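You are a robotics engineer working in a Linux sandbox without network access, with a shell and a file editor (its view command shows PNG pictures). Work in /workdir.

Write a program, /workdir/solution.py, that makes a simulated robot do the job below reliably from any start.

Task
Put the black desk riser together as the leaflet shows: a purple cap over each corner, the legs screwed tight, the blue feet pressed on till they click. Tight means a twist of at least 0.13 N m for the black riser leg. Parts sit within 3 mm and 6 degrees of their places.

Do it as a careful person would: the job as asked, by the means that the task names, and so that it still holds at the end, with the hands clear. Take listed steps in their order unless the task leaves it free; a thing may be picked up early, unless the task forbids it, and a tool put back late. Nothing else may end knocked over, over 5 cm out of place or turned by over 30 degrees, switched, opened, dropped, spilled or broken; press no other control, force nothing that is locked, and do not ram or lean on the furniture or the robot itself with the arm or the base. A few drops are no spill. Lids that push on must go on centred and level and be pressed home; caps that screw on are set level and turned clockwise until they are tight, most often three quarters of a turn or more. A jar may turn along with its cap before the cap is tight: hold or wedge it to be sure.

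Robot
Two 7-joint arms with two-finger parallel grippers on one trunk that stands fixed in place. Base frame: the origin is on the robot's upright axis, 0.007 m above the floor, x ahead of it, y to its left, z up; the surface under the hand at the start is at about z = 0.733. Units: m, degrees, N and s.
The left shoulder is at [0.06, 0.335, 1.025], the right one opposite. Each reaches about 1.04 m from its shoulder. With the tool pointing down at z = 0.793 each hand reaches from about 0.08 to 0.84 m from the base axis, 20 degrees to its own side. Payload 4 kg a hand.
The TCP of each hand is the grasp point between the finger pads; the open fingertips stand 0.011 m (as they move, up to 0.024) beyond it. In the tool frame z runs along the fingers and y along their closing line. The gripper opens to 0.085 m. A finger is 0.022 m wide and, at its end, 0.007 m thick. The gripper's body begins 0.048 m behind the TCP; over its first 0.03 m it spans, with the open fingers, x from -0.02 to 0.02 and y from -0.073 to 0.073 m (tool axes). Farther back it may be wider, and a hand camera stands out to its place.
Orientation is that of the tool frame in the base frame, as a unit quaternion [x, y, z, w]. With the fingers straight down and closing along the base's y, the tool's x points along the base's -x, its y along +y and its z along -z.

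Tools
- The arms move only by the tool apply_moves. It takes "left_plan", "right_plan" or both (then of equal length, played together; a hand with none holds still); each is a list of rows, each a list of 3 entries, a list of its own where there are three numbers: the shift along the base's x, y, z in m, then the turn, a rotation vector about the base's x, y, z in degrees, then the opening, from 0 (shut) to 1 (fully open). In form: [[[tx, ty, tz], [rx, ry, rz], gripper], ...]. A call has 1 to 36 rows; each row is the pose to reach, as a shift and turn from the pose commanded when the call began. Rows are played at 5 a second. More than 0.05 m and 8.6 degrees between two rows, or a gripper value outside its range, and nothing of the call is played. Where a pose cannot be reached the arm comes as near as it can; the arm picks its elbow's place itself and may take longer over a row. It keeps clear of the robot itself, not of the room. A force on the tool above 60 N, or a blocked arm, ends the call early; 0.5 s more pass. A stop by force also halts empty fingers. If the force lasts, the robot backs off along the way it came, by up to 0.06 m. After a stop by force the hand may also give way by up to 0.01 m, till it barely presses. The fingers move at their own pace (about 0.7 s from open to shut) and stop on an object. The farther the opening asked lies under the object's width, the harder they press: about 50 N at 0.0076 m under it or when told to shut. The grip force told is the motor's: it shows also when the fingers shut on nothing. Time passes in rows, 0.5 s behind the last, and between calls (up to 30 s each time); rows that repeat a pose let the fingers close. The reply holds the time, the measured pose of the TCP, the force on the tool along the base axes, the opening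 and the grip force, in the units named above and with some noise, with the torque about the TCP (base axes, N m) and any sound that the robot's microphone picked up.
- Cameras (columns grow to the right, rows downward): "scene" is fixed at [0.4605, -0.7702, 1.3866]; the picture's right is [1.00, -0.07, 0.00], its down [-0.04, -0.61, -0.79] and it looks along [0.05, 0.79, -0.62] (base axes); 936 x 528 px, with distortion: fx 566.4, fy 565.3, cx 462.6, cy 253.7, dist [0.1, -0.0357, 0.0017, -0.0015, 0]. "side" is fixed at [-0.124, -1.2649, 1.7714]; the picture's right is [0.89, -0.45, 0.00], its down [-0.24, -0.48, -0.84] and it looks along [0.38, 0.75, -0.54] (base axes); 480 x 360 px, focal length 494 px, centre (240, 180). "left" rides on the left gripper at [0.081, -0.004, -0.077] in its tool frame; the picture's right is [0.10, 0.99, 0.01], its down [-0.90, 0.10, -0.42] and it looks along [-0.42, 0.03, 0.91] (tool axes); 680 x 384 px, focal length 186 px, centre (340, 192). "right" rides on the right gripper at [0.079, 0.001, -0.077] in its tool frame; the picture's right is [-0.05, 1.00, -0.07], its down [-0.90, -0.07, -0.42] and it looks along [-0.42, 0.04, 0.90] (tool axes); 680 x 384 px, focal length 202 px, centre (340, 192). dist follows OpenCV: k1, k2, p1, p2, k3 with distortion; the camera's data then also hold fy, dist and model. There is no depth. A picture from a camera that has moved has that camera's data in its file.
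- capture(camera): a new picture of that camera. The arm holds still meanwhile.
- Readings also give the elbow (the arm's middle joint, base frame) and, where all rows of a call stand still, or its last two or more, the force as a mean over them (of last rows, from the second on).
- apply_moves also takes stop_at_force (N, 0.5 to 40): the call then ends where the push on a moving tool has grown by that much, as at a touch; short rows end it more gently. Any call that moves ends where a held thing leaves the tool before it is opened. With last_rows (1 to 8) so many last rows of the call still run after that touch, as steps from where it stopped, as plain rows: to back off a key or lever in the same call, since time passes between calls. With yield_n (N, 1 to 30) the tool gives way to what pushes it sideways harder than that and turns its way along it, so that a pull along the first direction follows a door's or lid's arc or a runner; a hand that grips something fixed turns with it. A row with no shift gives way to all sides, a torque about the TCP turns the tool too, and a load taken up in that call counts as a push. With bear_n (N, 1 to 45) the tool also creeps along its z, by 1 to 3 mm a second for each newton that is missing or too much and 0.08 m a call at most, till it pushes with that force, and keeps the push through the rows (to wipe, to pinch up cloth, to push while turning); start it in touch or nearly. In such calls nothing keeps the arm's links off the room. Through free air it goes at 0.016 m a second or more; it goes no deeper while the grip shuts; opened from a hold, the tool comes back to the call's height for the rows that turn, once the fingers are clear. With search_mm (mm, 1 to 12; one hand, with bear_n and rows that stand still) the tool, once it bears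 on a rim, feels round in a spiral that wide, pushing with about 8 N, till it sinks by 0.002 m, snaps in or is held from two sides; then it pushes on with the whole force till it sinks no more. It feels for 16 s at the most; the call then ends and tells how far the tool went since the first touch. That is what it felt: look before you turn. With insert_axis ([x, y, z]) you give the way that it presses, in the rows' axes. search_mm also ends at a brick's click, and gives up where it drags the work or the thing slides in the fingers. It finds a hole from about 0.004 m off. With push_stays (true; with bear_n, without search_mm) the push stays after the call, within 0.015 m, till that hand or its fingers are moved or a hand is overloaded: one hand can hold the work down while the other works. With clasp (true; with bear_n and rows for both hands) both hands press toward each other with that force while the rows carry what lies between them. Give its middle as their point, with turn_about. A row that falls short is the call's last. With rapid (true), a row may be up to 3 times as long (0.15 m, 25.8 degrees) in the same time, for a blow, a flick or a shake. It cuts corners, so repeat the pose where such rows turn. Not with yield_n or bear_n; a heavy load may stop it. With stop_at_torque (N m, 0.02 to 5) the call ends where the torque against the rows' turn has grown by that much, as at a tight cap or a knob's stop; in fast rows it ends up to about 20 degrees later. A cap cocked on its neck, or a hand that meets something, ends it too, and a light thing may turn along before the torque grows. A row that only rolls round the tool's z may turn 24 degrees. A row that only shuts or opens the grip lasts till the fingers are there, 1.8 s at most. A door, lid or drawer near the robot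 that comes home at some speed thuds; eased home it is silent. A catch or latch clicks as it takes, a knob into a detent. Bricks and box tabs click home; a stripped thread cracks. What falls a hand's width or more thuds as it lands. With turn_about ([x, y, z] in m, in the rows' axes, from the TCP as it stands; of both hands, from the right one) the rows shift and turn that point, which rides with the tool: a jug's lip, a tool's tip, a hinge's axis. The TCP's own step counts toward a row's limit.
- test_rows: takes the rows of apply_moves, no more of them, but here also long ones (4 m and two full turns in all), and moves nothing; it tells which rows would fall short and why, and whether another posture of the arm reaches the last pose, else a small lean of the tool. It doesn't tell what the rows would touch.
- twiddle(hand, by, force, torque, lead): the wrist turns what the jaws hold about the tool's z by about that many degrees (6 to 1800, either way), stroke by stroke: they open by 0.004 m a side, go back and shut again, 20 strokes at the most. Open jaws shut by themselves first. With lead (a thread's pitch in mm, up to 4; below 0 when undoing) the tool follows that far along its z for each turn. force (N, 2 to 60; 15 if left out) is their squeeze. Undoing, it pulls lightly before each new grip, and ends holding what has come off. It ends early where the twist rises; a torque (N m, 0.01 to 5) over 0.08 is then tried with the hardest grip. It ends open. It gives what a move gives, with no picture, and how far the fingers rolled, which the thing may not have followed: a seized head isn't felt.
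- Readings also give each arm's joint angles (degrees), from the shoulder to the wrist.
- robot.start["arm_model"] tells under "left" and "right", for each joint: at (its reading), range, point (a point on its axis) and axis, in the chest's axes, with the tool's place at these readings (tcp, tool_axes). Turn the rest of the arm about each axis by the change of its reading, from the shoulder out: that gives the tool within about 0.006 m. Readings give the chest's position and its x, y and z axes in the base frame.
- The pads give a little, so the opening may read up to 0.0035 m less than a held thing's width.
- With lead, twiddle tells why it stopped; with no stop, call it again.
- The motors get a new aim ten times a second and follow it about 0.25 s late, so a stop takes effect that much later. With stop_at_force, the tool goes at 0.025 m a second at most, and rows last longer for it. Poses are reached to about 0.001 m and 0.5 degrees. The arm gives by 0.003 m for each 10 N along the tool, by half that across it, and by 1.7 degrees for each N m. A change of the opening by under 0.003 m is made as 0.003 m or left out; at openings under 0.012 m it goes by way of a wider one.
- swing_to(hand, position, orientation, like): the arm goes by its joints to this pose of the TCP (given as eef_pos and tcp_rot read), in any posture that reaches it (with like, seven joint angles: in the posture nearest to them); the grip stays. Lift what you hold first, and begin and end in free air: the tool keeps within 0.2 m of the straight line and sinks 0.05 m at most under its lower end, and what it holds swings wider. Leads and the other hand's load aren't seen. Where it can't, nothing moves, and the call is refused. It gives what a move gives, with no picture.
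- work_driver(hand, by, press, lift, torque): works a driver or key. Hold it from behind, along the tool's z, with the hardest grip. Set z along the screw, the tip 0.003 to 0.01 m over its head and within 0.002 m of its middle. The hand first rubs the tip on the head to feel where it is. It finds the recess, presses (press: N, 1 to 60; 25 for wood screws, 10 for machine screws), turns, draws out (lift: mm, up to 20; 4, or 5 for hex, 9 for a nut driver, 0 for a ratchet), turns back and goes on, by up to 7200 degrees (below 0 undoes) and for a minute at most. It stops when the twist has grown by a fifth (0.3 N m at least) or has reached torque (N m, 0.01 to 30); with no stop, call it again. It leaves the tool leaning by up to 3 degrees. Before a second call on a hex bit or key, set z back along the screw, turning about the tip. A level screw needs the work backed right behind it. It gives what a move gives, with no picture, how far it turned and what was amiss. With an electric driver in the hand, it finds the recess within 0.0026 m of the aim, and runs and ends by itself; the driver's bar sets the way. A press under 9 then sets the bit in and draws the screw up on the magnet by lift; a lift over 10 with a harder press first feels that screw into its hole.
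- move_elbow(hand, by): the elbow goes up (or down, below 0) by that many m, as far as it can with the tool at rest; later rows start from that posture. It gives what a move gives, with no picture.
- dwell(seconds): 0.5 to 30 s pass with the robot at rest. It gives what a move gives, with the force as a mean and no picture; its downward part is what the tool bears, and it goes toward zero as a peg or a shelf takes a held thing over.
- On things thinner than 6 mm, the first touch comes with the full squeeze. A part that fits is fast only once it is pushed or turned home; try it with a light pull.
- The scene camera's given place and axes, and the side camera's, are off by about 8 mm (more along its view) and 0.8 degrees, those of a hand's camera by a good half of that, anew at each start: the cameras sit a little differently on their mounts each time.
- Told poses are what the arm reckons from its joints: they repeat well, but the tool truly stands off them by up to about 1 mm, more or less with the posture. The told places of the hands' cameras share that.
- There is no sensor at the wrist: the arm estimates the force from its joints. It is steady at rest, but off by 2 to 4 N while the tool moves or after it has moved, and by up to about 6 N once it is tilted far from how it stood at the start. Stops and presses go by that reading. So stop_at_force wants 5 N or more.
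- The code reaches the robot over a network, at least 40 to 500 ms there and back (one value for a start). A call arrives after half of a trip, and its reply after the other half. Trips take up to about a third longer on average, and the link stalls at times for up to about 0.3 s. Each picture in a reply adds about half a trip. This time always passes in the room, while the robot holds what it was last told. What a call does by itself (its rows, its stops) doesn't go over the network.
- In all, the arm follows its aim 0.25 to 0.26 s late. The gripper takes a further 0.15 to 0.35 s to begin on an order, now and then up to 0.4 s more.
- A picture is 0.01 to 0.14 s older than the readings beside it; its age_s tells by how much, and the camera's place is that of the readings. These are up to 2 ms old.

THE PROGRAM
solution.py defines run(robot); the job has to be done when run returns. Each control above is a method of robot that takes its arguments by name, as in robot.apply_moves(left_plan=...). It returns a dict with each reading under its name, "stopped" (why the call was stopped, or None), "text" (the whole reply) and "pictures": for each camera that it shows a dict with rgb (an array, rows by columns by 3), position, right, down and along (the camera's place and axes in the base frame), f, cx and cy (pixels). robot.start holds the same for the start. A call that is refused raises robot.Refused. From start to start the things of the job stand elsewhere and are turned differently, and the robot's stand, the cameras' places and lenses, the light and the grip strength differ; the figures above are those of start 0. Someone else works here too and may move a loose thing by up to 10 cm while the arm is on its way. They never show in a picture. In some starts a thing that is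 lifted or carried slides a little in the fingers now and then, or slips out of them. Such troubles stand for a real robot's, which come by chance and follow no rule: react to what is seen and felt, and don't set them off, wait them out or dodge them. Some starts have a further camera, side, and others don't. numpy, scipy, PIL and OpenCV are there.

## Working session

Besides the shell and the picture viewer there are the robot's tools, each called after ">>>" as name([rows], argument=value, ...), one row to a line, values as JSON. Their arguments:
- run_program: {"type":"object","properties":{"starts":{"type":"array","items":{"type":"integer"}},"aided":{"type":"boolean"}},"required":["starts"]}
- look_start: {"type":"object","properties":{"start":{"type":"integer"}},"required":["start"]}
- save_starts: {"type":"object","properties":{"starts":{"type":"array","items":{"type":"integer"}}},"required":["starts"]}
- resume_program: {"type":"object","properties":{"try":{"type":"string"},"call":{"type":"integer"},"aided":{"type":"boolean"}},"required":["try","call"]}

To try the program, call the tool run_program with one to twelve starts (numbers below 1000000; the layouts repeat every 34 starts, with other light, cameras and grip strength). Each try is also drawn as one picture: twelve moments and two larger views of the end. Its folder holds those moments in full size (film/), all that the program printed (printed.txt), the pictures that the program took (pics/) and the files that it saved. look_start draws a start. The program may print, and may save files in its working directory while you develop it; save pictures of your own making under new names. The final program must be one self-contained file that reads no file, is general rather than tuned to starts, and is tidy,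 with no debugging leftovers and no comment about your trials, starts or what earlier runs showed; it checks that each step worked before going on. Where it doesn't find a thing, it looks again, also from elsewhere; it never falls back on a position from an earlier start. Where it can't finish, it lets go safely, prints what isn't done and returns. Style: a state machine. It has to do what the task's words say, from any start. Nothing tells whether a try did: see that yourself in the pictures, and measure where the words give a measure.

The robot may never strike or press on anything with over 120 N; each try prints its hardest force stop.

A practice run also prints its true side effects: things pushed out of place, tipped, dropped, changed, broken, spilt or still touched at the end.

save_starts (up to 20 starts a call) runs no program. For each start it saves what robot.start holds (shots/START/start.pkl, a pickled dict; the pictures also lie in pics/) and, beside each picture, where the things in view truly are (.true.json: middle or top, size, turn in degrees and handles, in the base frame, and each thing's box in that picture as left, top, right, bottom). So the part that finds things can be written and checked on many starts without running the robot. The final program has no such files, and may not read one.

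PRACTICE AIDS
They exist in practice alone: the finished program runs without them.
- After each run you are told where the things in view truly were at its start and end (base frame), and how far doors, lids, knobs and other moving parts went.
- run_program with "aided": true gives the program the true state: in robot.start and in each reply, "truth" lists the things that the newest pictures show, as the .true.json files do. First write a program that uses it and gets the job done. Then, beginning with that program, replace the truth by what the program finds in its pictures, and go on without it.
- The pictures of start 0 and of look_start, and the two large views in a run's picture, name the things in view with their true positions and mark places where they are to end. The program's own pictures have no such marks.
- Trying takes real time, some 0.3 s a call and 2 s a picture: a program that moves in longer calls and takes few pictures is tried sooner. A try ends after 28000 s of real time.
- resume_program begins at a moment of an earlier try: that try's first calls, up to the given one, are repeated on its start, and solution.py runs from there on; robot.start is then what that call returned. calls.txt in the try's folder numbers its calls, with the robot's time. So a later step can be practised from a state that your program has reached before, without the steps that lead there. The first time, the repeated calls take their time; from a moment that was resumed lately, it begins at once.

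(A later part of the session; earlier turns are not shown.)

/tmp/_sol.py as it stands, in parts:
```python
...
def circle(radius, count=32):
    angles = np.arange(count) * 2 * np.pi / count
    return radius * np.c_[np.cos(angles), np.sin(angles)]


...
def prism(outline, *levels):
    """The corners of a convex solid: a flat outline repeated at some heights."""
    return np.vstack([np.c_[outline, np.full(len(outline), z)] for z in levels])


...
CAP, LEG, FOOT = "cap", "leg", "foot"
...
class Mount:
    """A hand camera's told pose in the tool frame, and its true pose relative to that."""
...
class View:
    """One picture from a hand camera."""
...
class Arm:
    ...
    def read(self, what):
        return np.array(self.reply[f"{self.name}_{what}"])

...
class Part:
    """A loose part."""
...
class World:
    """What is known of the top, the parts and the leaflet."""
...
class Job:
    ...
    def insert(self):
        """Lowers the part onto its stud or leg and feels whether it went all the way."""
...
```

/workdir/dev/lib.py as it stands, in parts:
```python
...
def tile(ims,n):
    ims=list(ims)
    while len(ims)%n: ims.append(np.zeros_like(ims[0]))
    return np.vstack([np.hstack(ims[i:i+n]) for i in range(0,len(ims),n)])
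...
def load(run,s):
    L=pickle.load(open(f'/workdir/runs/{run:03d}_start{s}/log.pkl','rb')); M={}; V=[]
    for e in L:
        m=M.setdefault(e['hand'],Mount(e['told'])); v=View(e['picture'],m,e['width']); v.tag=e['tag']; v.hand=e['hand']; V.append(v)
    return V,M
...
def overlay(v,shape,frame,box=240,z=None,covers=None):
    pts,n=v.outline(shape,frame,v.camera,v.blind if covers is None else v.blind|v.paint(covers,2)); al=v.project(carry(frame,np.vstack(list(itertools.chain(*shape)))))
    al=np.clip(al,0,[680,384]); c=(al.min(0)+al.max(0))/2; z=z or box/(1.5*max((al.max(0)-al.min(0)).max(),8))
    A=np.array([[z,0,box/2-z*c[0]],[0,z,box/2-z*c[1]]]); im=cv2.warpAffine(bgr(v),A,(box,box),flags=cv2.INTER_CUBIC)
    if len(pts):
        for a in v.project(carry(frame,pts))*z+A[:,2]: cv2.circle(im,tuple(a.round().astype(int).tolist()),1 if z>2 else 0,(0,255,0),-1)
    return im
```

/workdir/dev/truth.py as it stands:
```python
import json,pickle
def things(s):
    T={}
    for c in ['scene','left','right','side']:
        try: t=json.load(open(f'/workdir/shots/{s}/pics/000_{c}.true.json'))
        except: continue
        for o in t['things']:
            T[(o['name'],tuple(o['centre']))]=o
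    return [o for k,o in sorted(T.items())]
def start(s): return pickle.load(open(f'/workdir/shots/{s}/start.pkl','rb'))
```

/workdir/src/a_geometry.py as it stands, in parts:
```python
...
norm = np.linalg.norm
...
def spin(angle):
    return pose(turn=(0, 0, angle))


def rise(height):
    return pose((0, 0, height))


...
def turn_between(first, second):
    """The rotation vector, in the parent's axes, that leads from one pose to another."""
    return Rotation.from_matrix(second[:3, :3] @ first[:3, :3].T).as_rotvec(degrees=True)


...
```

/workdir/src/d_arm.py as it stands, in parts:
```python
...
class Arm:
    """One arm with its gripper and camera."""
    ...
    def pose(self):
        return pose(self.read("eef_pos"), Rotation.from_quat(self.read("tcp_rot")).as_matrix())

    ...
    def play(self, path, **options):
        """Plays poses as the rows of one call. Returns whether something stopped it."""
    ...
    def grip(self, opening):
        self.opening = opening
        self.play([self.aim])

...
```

View /workdir/runs/013_start0/film.png

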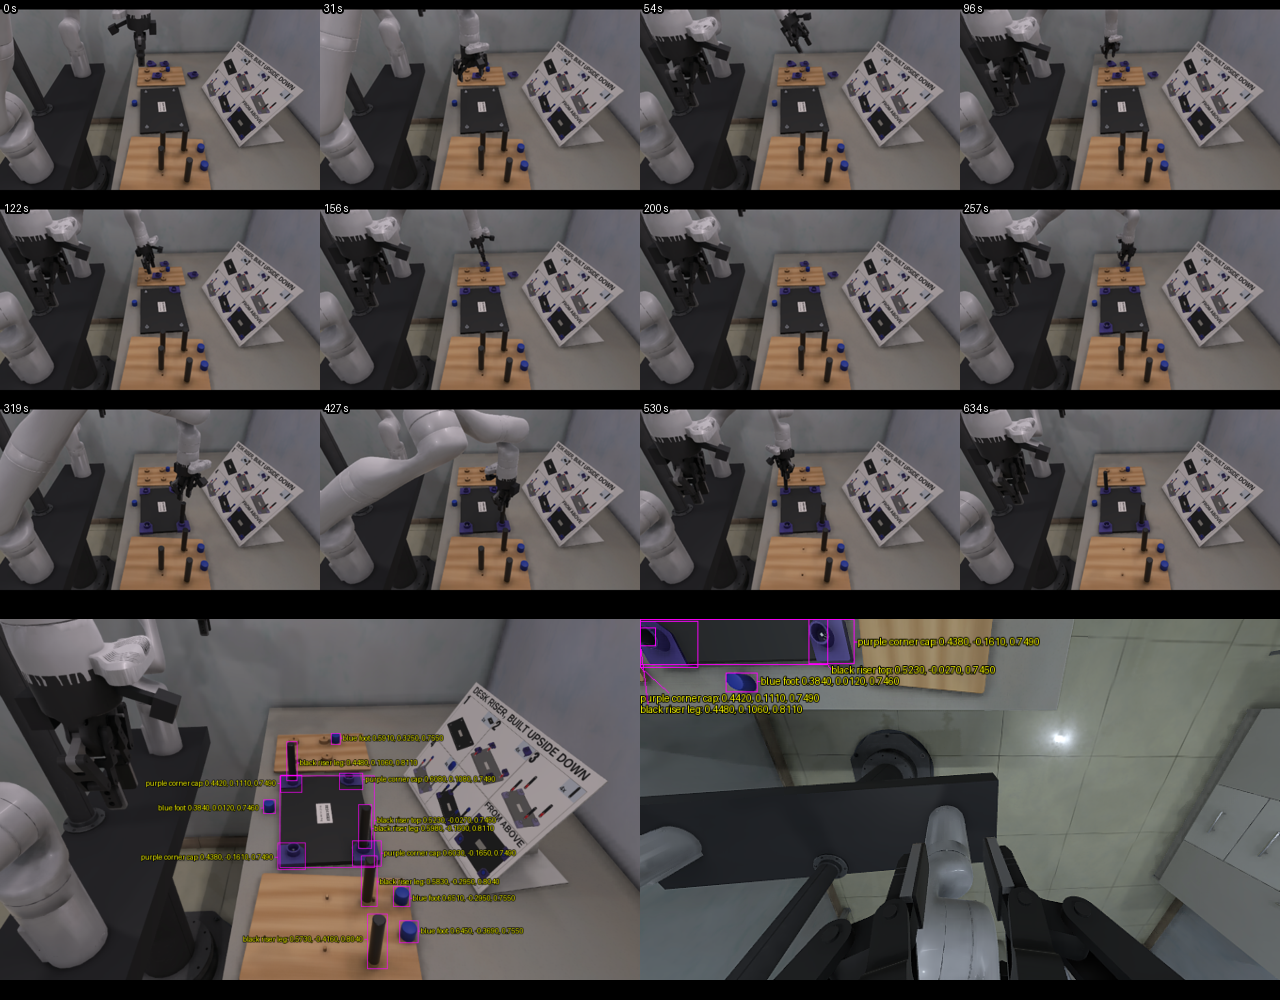

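```bash
cd /workdir && ls runs/013_start0/film; cat > solution.py <<'E'
def run(robot):
    s=robot.start
    print({k:s[k] for k in s if 'elbow' in k or 'joint' in k or 'eef' in k})
    import numpy as np, cv2
    for c in ('scene','side'):
        try: robot.capture(camera=c)
        except Exception as e: print(e)
    r=robot.move_elbow(hand='left',by=0.3)
    print(r['text'])
E
python3 - <<'E'
import sys; sys.path.insert(0,'/workdir/dev')
from truth import start
s=start(0)
print(s['arm_model']['left'])
E
```

```text
00_0s.png
01_31s.png
02_54s.png
03_96s.png
04_122s.png
05_156s.png
06_200s.png
07_257s.png
08_319s.png
09_427s.png
10_530s.png
11_634s.png
{'at': [0.99, 16.97, -32.89, 84.75, 9.21, 80.83, 145.78], 'range': [[-175.0, 175.0], [-126.0, 126.0], [-175.0, 175.0], [2.0, 145.0], [-175.0, 175.0], [-117.0, 117.0], [-175.0, 175.0]], 'point': [[0.06, 0.33, -0.1284], [0.0601, 0.3354, 0.0], [0.1216, 0.3407, 0.2012], [0.1796, 0.3343, 0.4034], [0.3465, 0.2134, 0.3718], [0.433, 0.1545, 0.3552], [0.4332, 0.154, 0.1878]], 'axis': [[0.0, 0.0, -1.0], [0.0172, 0.9999, 0.0], [0.2919, -0.005, 0.9564], [0.5337, 0.8307, -0.1585], [0.8171, -0.5549, -0.1566], [0.5617, 0.8273, -0.0004], [0.002, -0.0019, -1.0]], 'slides': [False, False, False, False, False, False, False], 'tcp': [0.4335, 0.1537, 0.0457], 'tool_axes': [[-1.0, -0.0007, -0.002], [-0.0007, 1.0, -0.0019], [0.002, -0.0019, -1.0]]}
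```

>>> resume_program(try="013_start0", call=338)

```text
start 0: the program ran to its end; ended at 633 s after 3 calls; force stops 0; side effects: none; picture: runs/014_start0/film.png
truly, at the start (base frame, m): black riser top middle [0.522, -0.028, 0.745], turned -90.0 degrees; purple corner cap middle [0.578, 0.415, 0.748], turned 101.0 degrees; purple corner cap middle [0.744, 0.261, 0.748], turned 105.0 degrees; purple corner cap middle [0.486, 0.424, 0.748], turned -65.0 degrees; purple corner cap middle [0.516, 0.253, 0.757], turned 82.0 degrees; black riser leg middle [0.583, -0.295, 0.804], turned -61.0 degrees; blue foot middle [0.591, 0.325, 0.755], turned -149.0 degrees; black riser leg middle [0.573, -0.416, 0.804], turned 123.0 degrees; blue foot middle [0.384, 0.012, 0.746], turned 126.0 degrees; black riser leg middle [0.502, -0.297, 0.804], turned 28.0 degrees; blue foot middle [0.651, -0.295, 0.755], turned -114.0 degrees; black riser leg middle [0.49, -0.367, 0.804], turned -6.0 degrees; blue foot middle [0.645, -0.369, 0.755], turned 55.0 degrees; corner cap board middle [0.54, 0.273, 0.748], turned -93.0 degrees; leg board middle [0.51, -0.336, 0.743], turned -97.0 degrees
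truly, at the end (base frame, m): black riser top middle [0.523, -0.027, 0.745], turned -91.0 degrees; purple corner cap middle [0.603, -0.165, 0.749], turned -92.0 degrees; purple corner cap middle [0.438, -0.161, 0.749], turned 179.0 degrees; purple corner cap middle [0.608, 0.108, 0.749], turned -1.0 degrees; purple corner cap middle [0.442, 0.111, 0.749], turned 88.0 degrees; black riser leg middle [0.583, -0.295, 0.804], turned -61.0 degrees; blue foot middle [0.591, 0.325, 0.755], turned -149.0 degrees; black riser leg middle [0.573, -0.416, 0.804], turned 123.0 degrees; blue foot middle [0.384, 0.012, 0.746], turned 126.0 degrees; black riser leg middle [0.598, -0.16, 0.811], turned 126.0 degrees; blue foot middle [0.651, -0.295, 0.755], turned -114.0 degrees; black riser leg middle [0.448, 0.106, 0.811], turned 167.0 degrees; blue foot middle [0.645, -0.369, 0.755], turned 55.0 degrees
{'left_eef_pos': [0.2574, 0.3291, 1.0995], 'left_joint angles': [84.3, -33.5, 40.3, 111.2, 22.1, 95.1, -53.3], 'left_elbow': [0.044, 0.558, 1.378], 'right_eef_pos': [0.2395, -0.35, 1.0993], 'right_joint angles': [-15.9, -18.6, -5.5, 111.2, -1.9, 87.2, 10.9], 'right_elbow': [-0.0709, -0.2979, 1.4231], "left joints allow a turn about the tool's z of": [270.0, -160.0]}
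t: 632.9
left_eef_pos: [0.2576, 0.3293, 1.0995]
left_tcp_rot: [0.998, 0.056, 0.007, -0.006]
left_ft_force: [-1.2, 0.1, -0.6]
left_torque: [0.07, -0.17, -0.2]
left_width: 0.0339
left_grip_force: 0.0
left_joint angles: [31.6, -18.8, 19.4, 110.7, 7.1, 86.5, -20.0]
left_elbow: [-0.0509, 0.4049, 1.4242]
left hand out of reach, approached as far as the arm can: row 1
right_eef_pos: [0.2395, -0.35, 1.0992]
right_tcp_rot: [1.0, 0.001, 0.002, -0.001]
right_ft_force: [2.6, 0.0, -1.2]
right_torque: [-0.12, 0.48, -0.02]
right_width: 0.0339
right_grip_force: 0.1
right_joint angles: [-15.9, -18.6, -5.5, 111.2, -1.9, 87.2, 10.9]
right_elbow: [-0.0709, -0.2979, 1.4231]
chest position: [-0.0002, 0.0001, 1.0248]
chest axes: [[1.0, 0.0, 0.0], [0.0, 1.0, 0.0], [0.0, 0.0, 1.0]]
stops so far: 1
```

```bash
cd /workdir && cat >> dev/lib.py <<'E'
import json
def events(run,s):
    d=f'/workdir/runs/{run:03d}_start{s}'; E=pickle.load(open(d+'/ev.pkl','rb'))
    files=sorted(f for f in glob.glob(d+'/pics/*.png') if not os.path.basename(f).startswith('000') and ('left' in f or 'right' in f))
    files.sort(key=lambda f:int(os.path.basename(f).split('_')[0]))
    for e,f in zip(E,files): e['file']=f
    return E
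def evview(e):
    p=json.load(open(e['file'][:-4]+'.json')); p['rgb']=cv2.imread(e['file'])[...,::-1]
    return View(p,Mount(e['told'],e['error']),e['width'])
def evworld(e):
    w=e['world']; W=World(w['top'],w['size']); W.table=w['table']; W.leaflet=w['leaflet']; W.mounted=w['mounted']; W.loose=[Part(k,p) for k,p in w['loose']]; return W
E
ls runs/013_start3/pics | tail -8; cat runs/013_start3/pics/$(ls runs/013_start3/pics | grep json | tail -1)
cat > /tmp/a.py <<'E'
exec(open('/workdir/dev/lib.py').read())
ims=[]
for s in (3,0,12):
    E=[e for e in events(13,s) if e['state']=='align' and e['part'][0]==LEG]
    for e in E[:2]:
        print(s,e['call'],e['file']); v=evview(e); W=evworld(e)
        ims.append(overlay(v,W.shapes[LEG],v.tool@e['held'],box=400))
        tip=[[prism(circle(9.4),0,30)*W.size]]
        a=overlay(v,[[prism(circle(9.4),11,30)*W.size]],v.tool@e['held'],box=400,z=7); ims.append(a)
cv2.imwrite('/tmp/a.png',tile(ims,4))
E
python3 /tmp/a.py
```

```text
186_right.json
186_right.png
193_right.json
193_right.png
199_right.json
199_right.png
206_right.json
206_right.png
{"position": [0.6159, -0.2675, 0.9857], "right": [-0.8228, -0.5671, -0.0373], "down": [-0.5334, 0.7478, 0.3952], "along": [-0.1962, 0.3451, -0.9178], "f": 223.7, "cx": 340.0, "cy": 192.0, "age_s": 0.042}3 150 /workdir/runs/013_start3/pics/180_right.png
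3 156 /workdir/runs/013_start3/pics/186_right.png
0 171 /workdir/runs/013_start0/pics/203_right.png
0 263 /workdir/runs/013_start0/pics/303_right.png
12 159 /workdir/runs/013_start12/pics/190_right.png
```

View /tmp/a.png

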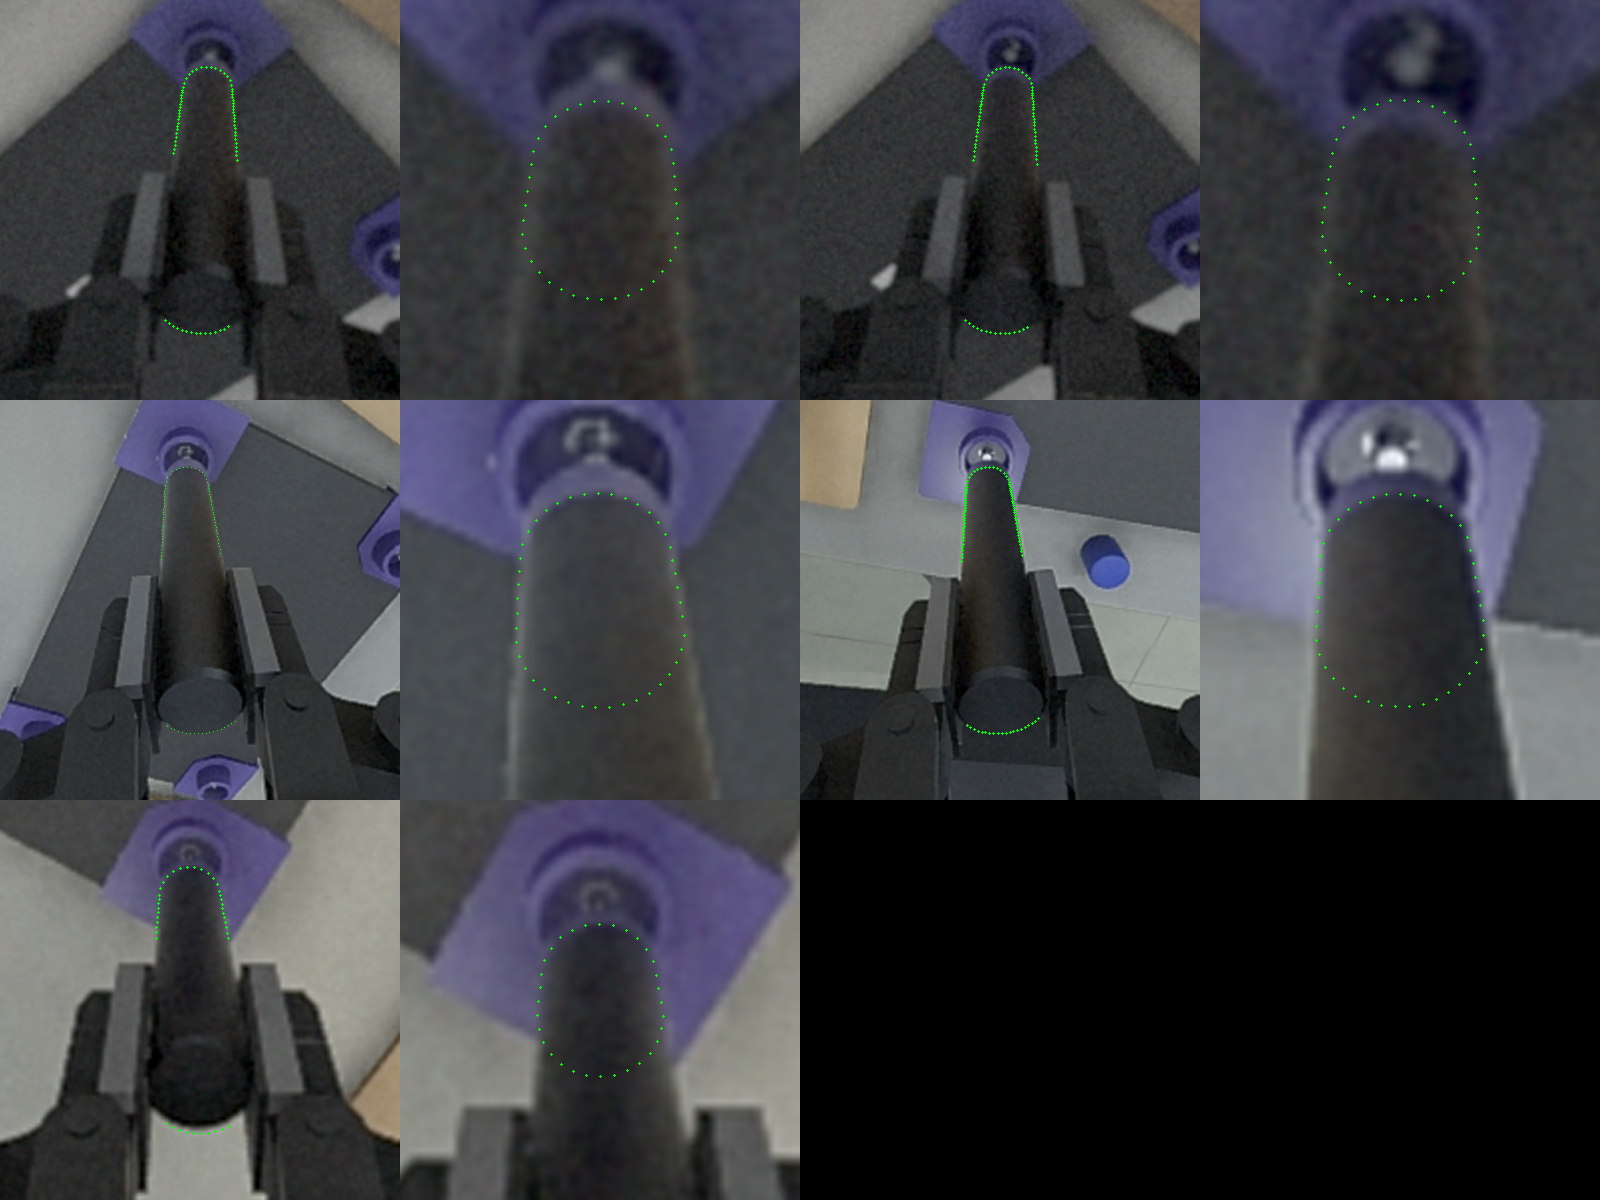

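```bash
cd /workdir && sed -n 160,182p runs/013_start12/calls.txt; cat src/a_geometry.py src/b_shapes.py src/c_vision.py > solution.py; sed 's/self.mount = Mount.*/pass/; s/self.shoulder = (np.*/self.shoulder = (np.array([.06,.335 if name=="left" else -.335,1.025])/; s/+ np.array(start\["arm_model"\].*/)/' src/d_arm.py >> solution.py; cp solution.py /tmp/armonly.py; cat >> solution.py <<'E'
def run(robot):
    f=open('dev.txt','w')
    def L(*a): print(*a,file=f,flush=True)
    arm=Arm(robot,'left'); W=.0182; base=arm.pose; arm.opening=.032
    def X(): return [l[:100] for l in arm.reply['text'].split('\n') if l and not l.startswith(('t:','left_','right_','chest','left joints','stops so'))]
    def R(tag): L(tag,'t',arm.reply['t'],'w %.1f'%(arm.read('width')*1000),'g',arm.read('grip_force'),'T',arm.read('torque')[2],'F',arm.read('ft_force')[2],'z %.1f'%(arm.pose[2,3]*1000),X())
    def dw(s=.5): arm.reply=robot.dwell(seconds=s)
    def truth():
        T=robot.capture(camera='left')['truth']
        L('   ',[(o['foot_top_z'][0],o['yaw']) for o in T if 'riser leg' in o['name'] and norm(np.array(o['centre'][:2])-base[:2,3])<.03],[(o['centre'][:2],o['yaw']) for o in T if 'top' in o['name']])
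    R('start')
    for sq in (.0015,.003,.0005,.0015):
        arm.grip(W-sq); R('grip %.1f'%(sq*1000)); dw(); R(' dw'); dw(); R(' dw'); arm.grip(W+.009); R('open')
    st=[base@spin(a) for a in range(0,221,20)]
    for i in range(7):
        arm.grip(W-.002); R('grip'); dw(); R(' dw')
        arm.play([rise(-.003)@t for t in st+st[-1:]*2]); R(' stroke'); arm.grip(W+.009); R(' open'); truth()
        here=int(np.argmin([norm(turn_between(t,arm.aim)) for t in st])); arm.play(st[:here+1][::-1])
    for n,pre in ((2,0),(2,0),(2,0),(3,0),(3,.006),(5,.008),(5,.008)):
        arm.grip(0); R('hard'); dw(); R(' dw')
        arm.play([rise(-pre)@t for t in st[:n]+st[n-1:n]*2]); R(' stroke'); dw(); R(' dw'); dw(1); R(' dw'); arm.grip(W+.009); R(' open'); dw(); R(' dw'); truth()
        here=int(np.argmin([norm(turn_between(t,arm.aim)) for t in st])); arm.play(st[:here+1][::-1])
E
```

```text
160 311.3 s apply_moves
161 312.7 s apply_moves
162 314.0 s apply_moves
163 316.7 s apply_moves
164 317.9 s apply_moves
165 319.5 s apply_moves
166 321.0 s apply_moves
167 326.1 s apply_moves
168 327.6 s apply_moves
169 333.7 s apply_moves
170 335.0 s apply_moves
171 335.4 s capture
172 337.0 s apply_moves
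173 338.3 s apply_moves
174 339.7 s apply_moves
175 343.0 s apply_moves
176 344.8 s apply_moves
177 346.2 s apply_moves
178 347.5 s apply_moves
179 348.0 s capture
180 353.9 s apply_moves
181 355.7 s apply_moves
```

>>> resume_program(try="013_start12", call=175, aided=true)

```text
start 12: the program ran to its end; ended at 570 s after 121 calls; force stops 0; side effects: the hand isn't clear of riser leg; picture: runs/015_start12/film.png
truly, at the start (base frame, m): black riser top middle [0.699, 0.154, 0.741], turned -78.0 degrees; purple corner cap middle [0.469, 0.505, 0.747], turned -73.0 degrees; purple corner cap middle [0.449, 0.378, 0.753], turned -13.0 degrees; purple corner cap middle [0.567, 0.483, 0.754], turned 92.0 degrees; purple corner cap middle [0.659, 0.345, 0.753], turned -165.0 degrees; black riser leg middle [0.805, -0.137, 0.794], turned 155.0 degrees; blue foot middle [0.734, 0.529, 0.742], turned 35.0 degrees; black riser leg middle [0.849, -0.225, 0.794], turned 2.0 degrees; blue foot middle [0.779, 0.421, 0.742], turned 57.0 degrees; black riser leg middle [0.747, -0.117, 0.794], turned 61.0 degrees; blue foot middle [0.583, -0.293, 0.742], turned 143.0 degrees; black riser leg middle [0.757, -0.207, 0.794], turned -107.0 degrees; blue foot middle [0.698, -0.277, 0.75], turned 179.0 degrees; corner cap board middle [0.572, 0.402, 0.745], turned -79.0 degrees
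truly, at the end (base frame, m): black riser top middle [0.768, 0.11, 0.741], turned -112.0 degrees; purple corner cap middle [0.653, 0.025, 0.744], turned 157.0 degrees; purple corner cap middle [0.746, 0.252, 0.745], turned 68.0 degrees; purple corner cap middle [0.883, 0.195, 0.745], turned -22.0 degrees; purple corner cap middle [0.79, -0.031, 0.745], turned -112.0 degrees; black riser leg middle [0.806, -0.14, 0.794], turned 154.0 degrees; blue foot middle [0.734, 0.529, 0.742], turned 35.0 degrees; black riser leg middle [0.849, -0.228, 0.794], turned 2.0 degrees; blue foot middle [0.779, 0.421, 0.742], turned 57.0 degrees; black riser leg middle [0.659, 0.027, 0.8], turned -152.0 degrees; blue foot middle [0.583, -0.293, 0.742], turned 143.0 degrees; black riser leg middle [0.757, -0.209, 0.794], turned -108.0 degrees; blue foot middle [0.698, -0.278, 0.75], turned 178.0 degrees; leg board middle [0.759, -0.177, 0.739], turned -79.0 degrees; riser leaflet middle [1.019, 0.199, 0.863], turned -76.0 degrees; corner cap board middle [0.572, 0.402, 0.745], turned -79.0 degrees
```

```bash
cd /workdir && cat runs/015_start12/dev.txt | sed 's/ \[\]//' | paste - - - | cut -c1-250
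```

```text
start t 343.0 w 32.0 g 0.0 T 0.04 F 0.6 z 852.9	grip 1.5 t 344.8 w 18.5 g 20.9 T 0.09 F 0.7 z 853.2	 dw t 346.2 w 18.5 g 20.6 T 0.1 F 0.7 z 853.2
 dw t 347.6 w 18.5 g 21.2 T 0.1 F 0.7 z 853.2	open t 349.2 w 27.2 g 0.1 T 0.12 F 0.7 z 853.2	grip 3.0 t 350.8 w 18.5 g 30.4 T 0.12 F 0.6 z 853.2
 dw t 352.3 w 18.5 g 30.4 T 0.09 F 0.7 z 853.2	 dw t 353.7 w 18.5 g 29.5 T 0.1 F 0.8 z 853.2	open t 355.1 w 27.2 g 0.0 T 0.08 F 0.7 z 853.2
grip 0.5 t 356.4 w 18.5 g 1.7 T 0.06 F 0.8 z 853.5	 dw t 357.9 w 18.5 g 1.5 T 0.02 F 0.7 z 853.5	 dw t 359.3 w 18.5 g 1.1 T 0.02 F 0.6 z 853.5
open t 360.9 w 27.2 g 0.1 T 0.03 F 0.8 z 853.5	grip 1.5 t 362.4 w 18.5 g 18.3 T 0.06 F 0.9 z 853.5	 dw t 363.8 w 18.5 g 18.7 T 0.04 F 1.0 z 853.5
 dw t 365.2 w 18.5 g 18.8 T 0.03 F 0.8 z 853.5	open t 366.8 w 27.2 g 0.0 T 0.03 F 0.9 z 853.4	grip t 368.3 w 18.5 g 21.5 T 0.06 F 0.8 z 853.5
 dw t 369.7 w 18.5 g 22.0 T 0.04 F 0.9 z 853.5	 stroke t 374.8 w 18.5 g 21.9 T -0.04 F 3.8 z 852.8	 open t 376.4 w 27.2 g 0.0 T 0.06 F 1.1 z 850.3
    [(0.748, -132.0)] [([0.699, 0.154], -78.0)]	grip t 383.1 w 18.5 g 22.5 T 0.06 F 0.5 z 853.7	 dw t 384.5 w 18.5 g 22.9 T 0.06 F 0.3 z 853.7
 stroke t 389.4 w 18.5 g 23.1 T -0.06 F 4.6 z 852.9	 open t 390.9 w 27.2 g 0.1 T -0.05 F 1.2 z 850.2	    [(0.748, 8.0)] [([0.699, 0.154], -78.0)]
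grip t 397.5 w 18.5 g 23.3 T -0.02 F 0.0 z 853.7	 dw t 398.9 w 18.5 g 23.4 T -0.03 F 0.2 z 853.7	 stroke t 403.8 w 18.5 g 23.7 T 0.02 F 3.7 z 853.0
 open t 405.3 w 27.2 g 0.1 T 0.07 F 0.8 z 850.6	    [(0.747, 148.0)] [([0.699, 0.154], -78.0)]	grip t 411.9 w 18.0 g 23.4 T 0.05 F 1.4 z 853.2
 dw t 413.3 w 18.0 g 23.3 T 0.06 F 1.2 z 853.2	 stroke t 418.3 w 18.0 g 22.8 T 0.04 F 4.2 z 852.6	 open t 419.8 w 27.2 g 0.3 T 0.12 F 1.2 z 850.3
    [(0.746, -72.0)] [([0.699, 0.154], -78.0)]	grip t 426.5 w 18.5 g 23.1 T 0.07 F 2.2 z 853.1	 dw t 427.9 w 18.5 g 23.6 T 0.07 F 2.3 z 853.1
 stroke t 432.8 w 18.5 g 23.1 T 0.01 F 3.3 z 852.6	 open t 434.7 w 27.2 g 0.1 T 0.0 F 0.2 z 852.4	    [(0.746, 67.0)] [([0.699, 0.154], -78.0)]
grip t 441.3 w 18.5 g 23.5 T -0.06 F 1.0 z 853.8	 dw t 442.8 w 18.5 g 23.0 T -0.06 F 0.7 z 853.8	 stroke t 447.8 w 18.5 g 23.3 T -0.09 F 5.1 z 853.0
 open t 449.8 w 27.2 g 0.0 T -0.07 F 0.9 z 852.9	    [(0.745, -152.0)] [([0.699, 0.154], -78.0)]	grip t 456.5 w 18.5 g 23.2 T 0.01 F 0.5 z 853.5
 dw t 457.9 w 18.5 g 23.3 T 0.01 F 0.4 z 853.5	 stroke t 462.7 w 18.5 g 23.1 T 0.1 F 3.9 z 852.9	 open t 464.2 w 27.2 g 0.0 T 0.02 F 1.3 z 850.3
    [(0.745, -12.0)] [([0.699, 0.154], -78.0)]	hard t 471.4 w 18.5 g 88.0 T -0.02 F 1.3 z 853.6	 dw t 472.8 w 18.5 g 87.3 T -0.03 F 1.3 z 853.6
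 stroke t 474.6 w 18.5 g 87.5 T 0.13 F 0.7 z 853.5	 dw t 476.1 w 18.5 g 87.8 T 0.14 F 0.7 z 853.5	 dw t 477.9 w 18.5 g 88.0 T 0.15 F 0.6 z 853.5
 open t 479.5 w 27.5 g 0.1 T 0.13 F 0.7 z 853.5	 dw t 480.8 w 27.5 g 0.1 T 0.15 F 0.6 z 853.5	    [(0.745, -32.0)] [([0.699, 0.154], -78.0)]
hard t 484.6 w 18.0 g 87.5 T -0.03 F 1.0 z 853.8	 dw t 486.0 w 18.0 g 87.5 T -0.02 F 1.0 z 853.8	 stroke t 487.9 w 18.0 g 87.7 T 0.02 F 0.8 z 853.5
 dw t 489.3 w 18.0 g 88.1 T 0.01 F 0.8 z 853.5	 dw t 491.3 w 18.0 g 87.4 T 0.02 F 0.9 z 853.5	 open t 492.8 w 27.5 g 0.0 T 0.05 F 0.9 z 853.5
 dw t 494.2 w 27.5 g 0.0 T 0.02 F 0.8 z 853.5	    [(0.745, -52.0)] [([0.699, 0.154], -78.0)]	hard t 498.1 w 18.0 g 87.9 T 0.1 F 1.4 z 853.7
 dw t 499.6 w 18.0 g 87.7 T 0.11 F 1.5 z 853.7	 stroke t 501.5 w 18.0 g 87.8 T 0.16 F 2.5 z 853.6	 dw t 502.9 w 18.0 g 88.2 T -0.08 F 1.0 z 853.6
 dw t 504.8 w 18.0 g 87.7 T 0.04 F 0.8 z 853.6	 open t 506.3 w 27.5 g 0.3 T 0.03 F -0.6 z 853.7	 dw t 507.8 w 27.5 g 0.1 T 0.05 F -0.9 z 853.5
    [(0.744, -72.0)] [([0.698, 0.155], -77.0)]	hard t 511.6 w 18.5 g 87.8 T -0.1 F 0.8 z 853.8	 dw t 513.1 w 18.5 g 87.5 T -0.08 F 1.3 z 853.8
 stroke t 515.2 w 18.5 g 87.7 T -0.17 F 3.6 z 853.6	 dw t 516.6 w 18.5 g 87.7 T 0.3 F 1.4 z 853.7	 dw t 518.5 w 18.5 g 88.0 T 0.29 F 1.5 z 853.5
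 open t 520.0 w 27.5 g 0.0 T 0.01 F 1.6 z 853.5	 dw t 521.5 w 27.5 g 0.1 T 0.01 F 1.5 z 853.6	    [(0.744, -110.0)] [([0.732, 0.138], -93.0)]
hard t 525.6 w 18.5 g 87.4 T 0.09 F 3.2 z 853.8	 dw t 527.0 w 18.5 g 87.5 T 0.1 F 4.4 z 853.8	 stroke t 529.1 w 18.0 g 87.1 T 0.85 F 9.8 z 853.6
 dw t 530.5 w 18.5 g 88.1 T 0.32 F 7.6 z 853.6	 dw t 532.5 w 18.5 g 87.8 T 0.47 F 9.6 z 853.5	 open t 534.5 w 27.5 g 0.0 T -0.07 F 0.5 z 853.4
 dw t 536.0 w 27.5 g 0.0 T -0.07 F 0.6 z 853.6	    [(0.744, -141.0)] [([0.764, 0.111], -111.0)]	hard t 540.5 w 18.0 g 87.6 T -0.24 F -0.1 z 854.3
 dw t 542.0 w 18.0 g 87.6 T 0.04 F 1.4 z 854.3	 stroke t 544.6 w 18.5 g 87.2 T 0.71 F 12.1 z 853.5	 dw t 546.0 w 18.0 g 87.2 T 0.37 F 12.7 z 853.5
 dw t 547.9 w 18.0 g 87.7 T -0.02 F 9.6 z 853.4	 open t 549.9 w 27.5 g 0.1 T 0.02 F 1.5 z 853.5	 dw t 551.3 w 27.5 g 0.2 T 0.02 F 1.4 z 853.5
    [(0.744, -149.0)] [([0.764, 0.11], -111.0)]	hard t 555.9 w 18.5 g 88.1 T -0.08 F 1.0 z 853.4	 dw t 557.4 w 18.5 g 87.9 T 0.24 F 0.4 z 853.4
 stroke t 559.9 w 18.5 g 87.2 T 0.68 F 11.4 z 852.8	 dw t 561.5 w 18.5 g 87.7 T 0.28 F 11.8 z 852.8	 dw t 563.4 w 18.5 g 88.4 T 0.26 F 12.3 z 852.5
 open t 565.8 w 27.5 g 0.2 T -0.03 F 0.5 z 852.3	 dw t 567.2 w 27.5 g 0.0 T 0.0 F 0.4 z 852.5	    [(0.744, -152.0)] [([0.768, 0.11], -112.0)]
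```

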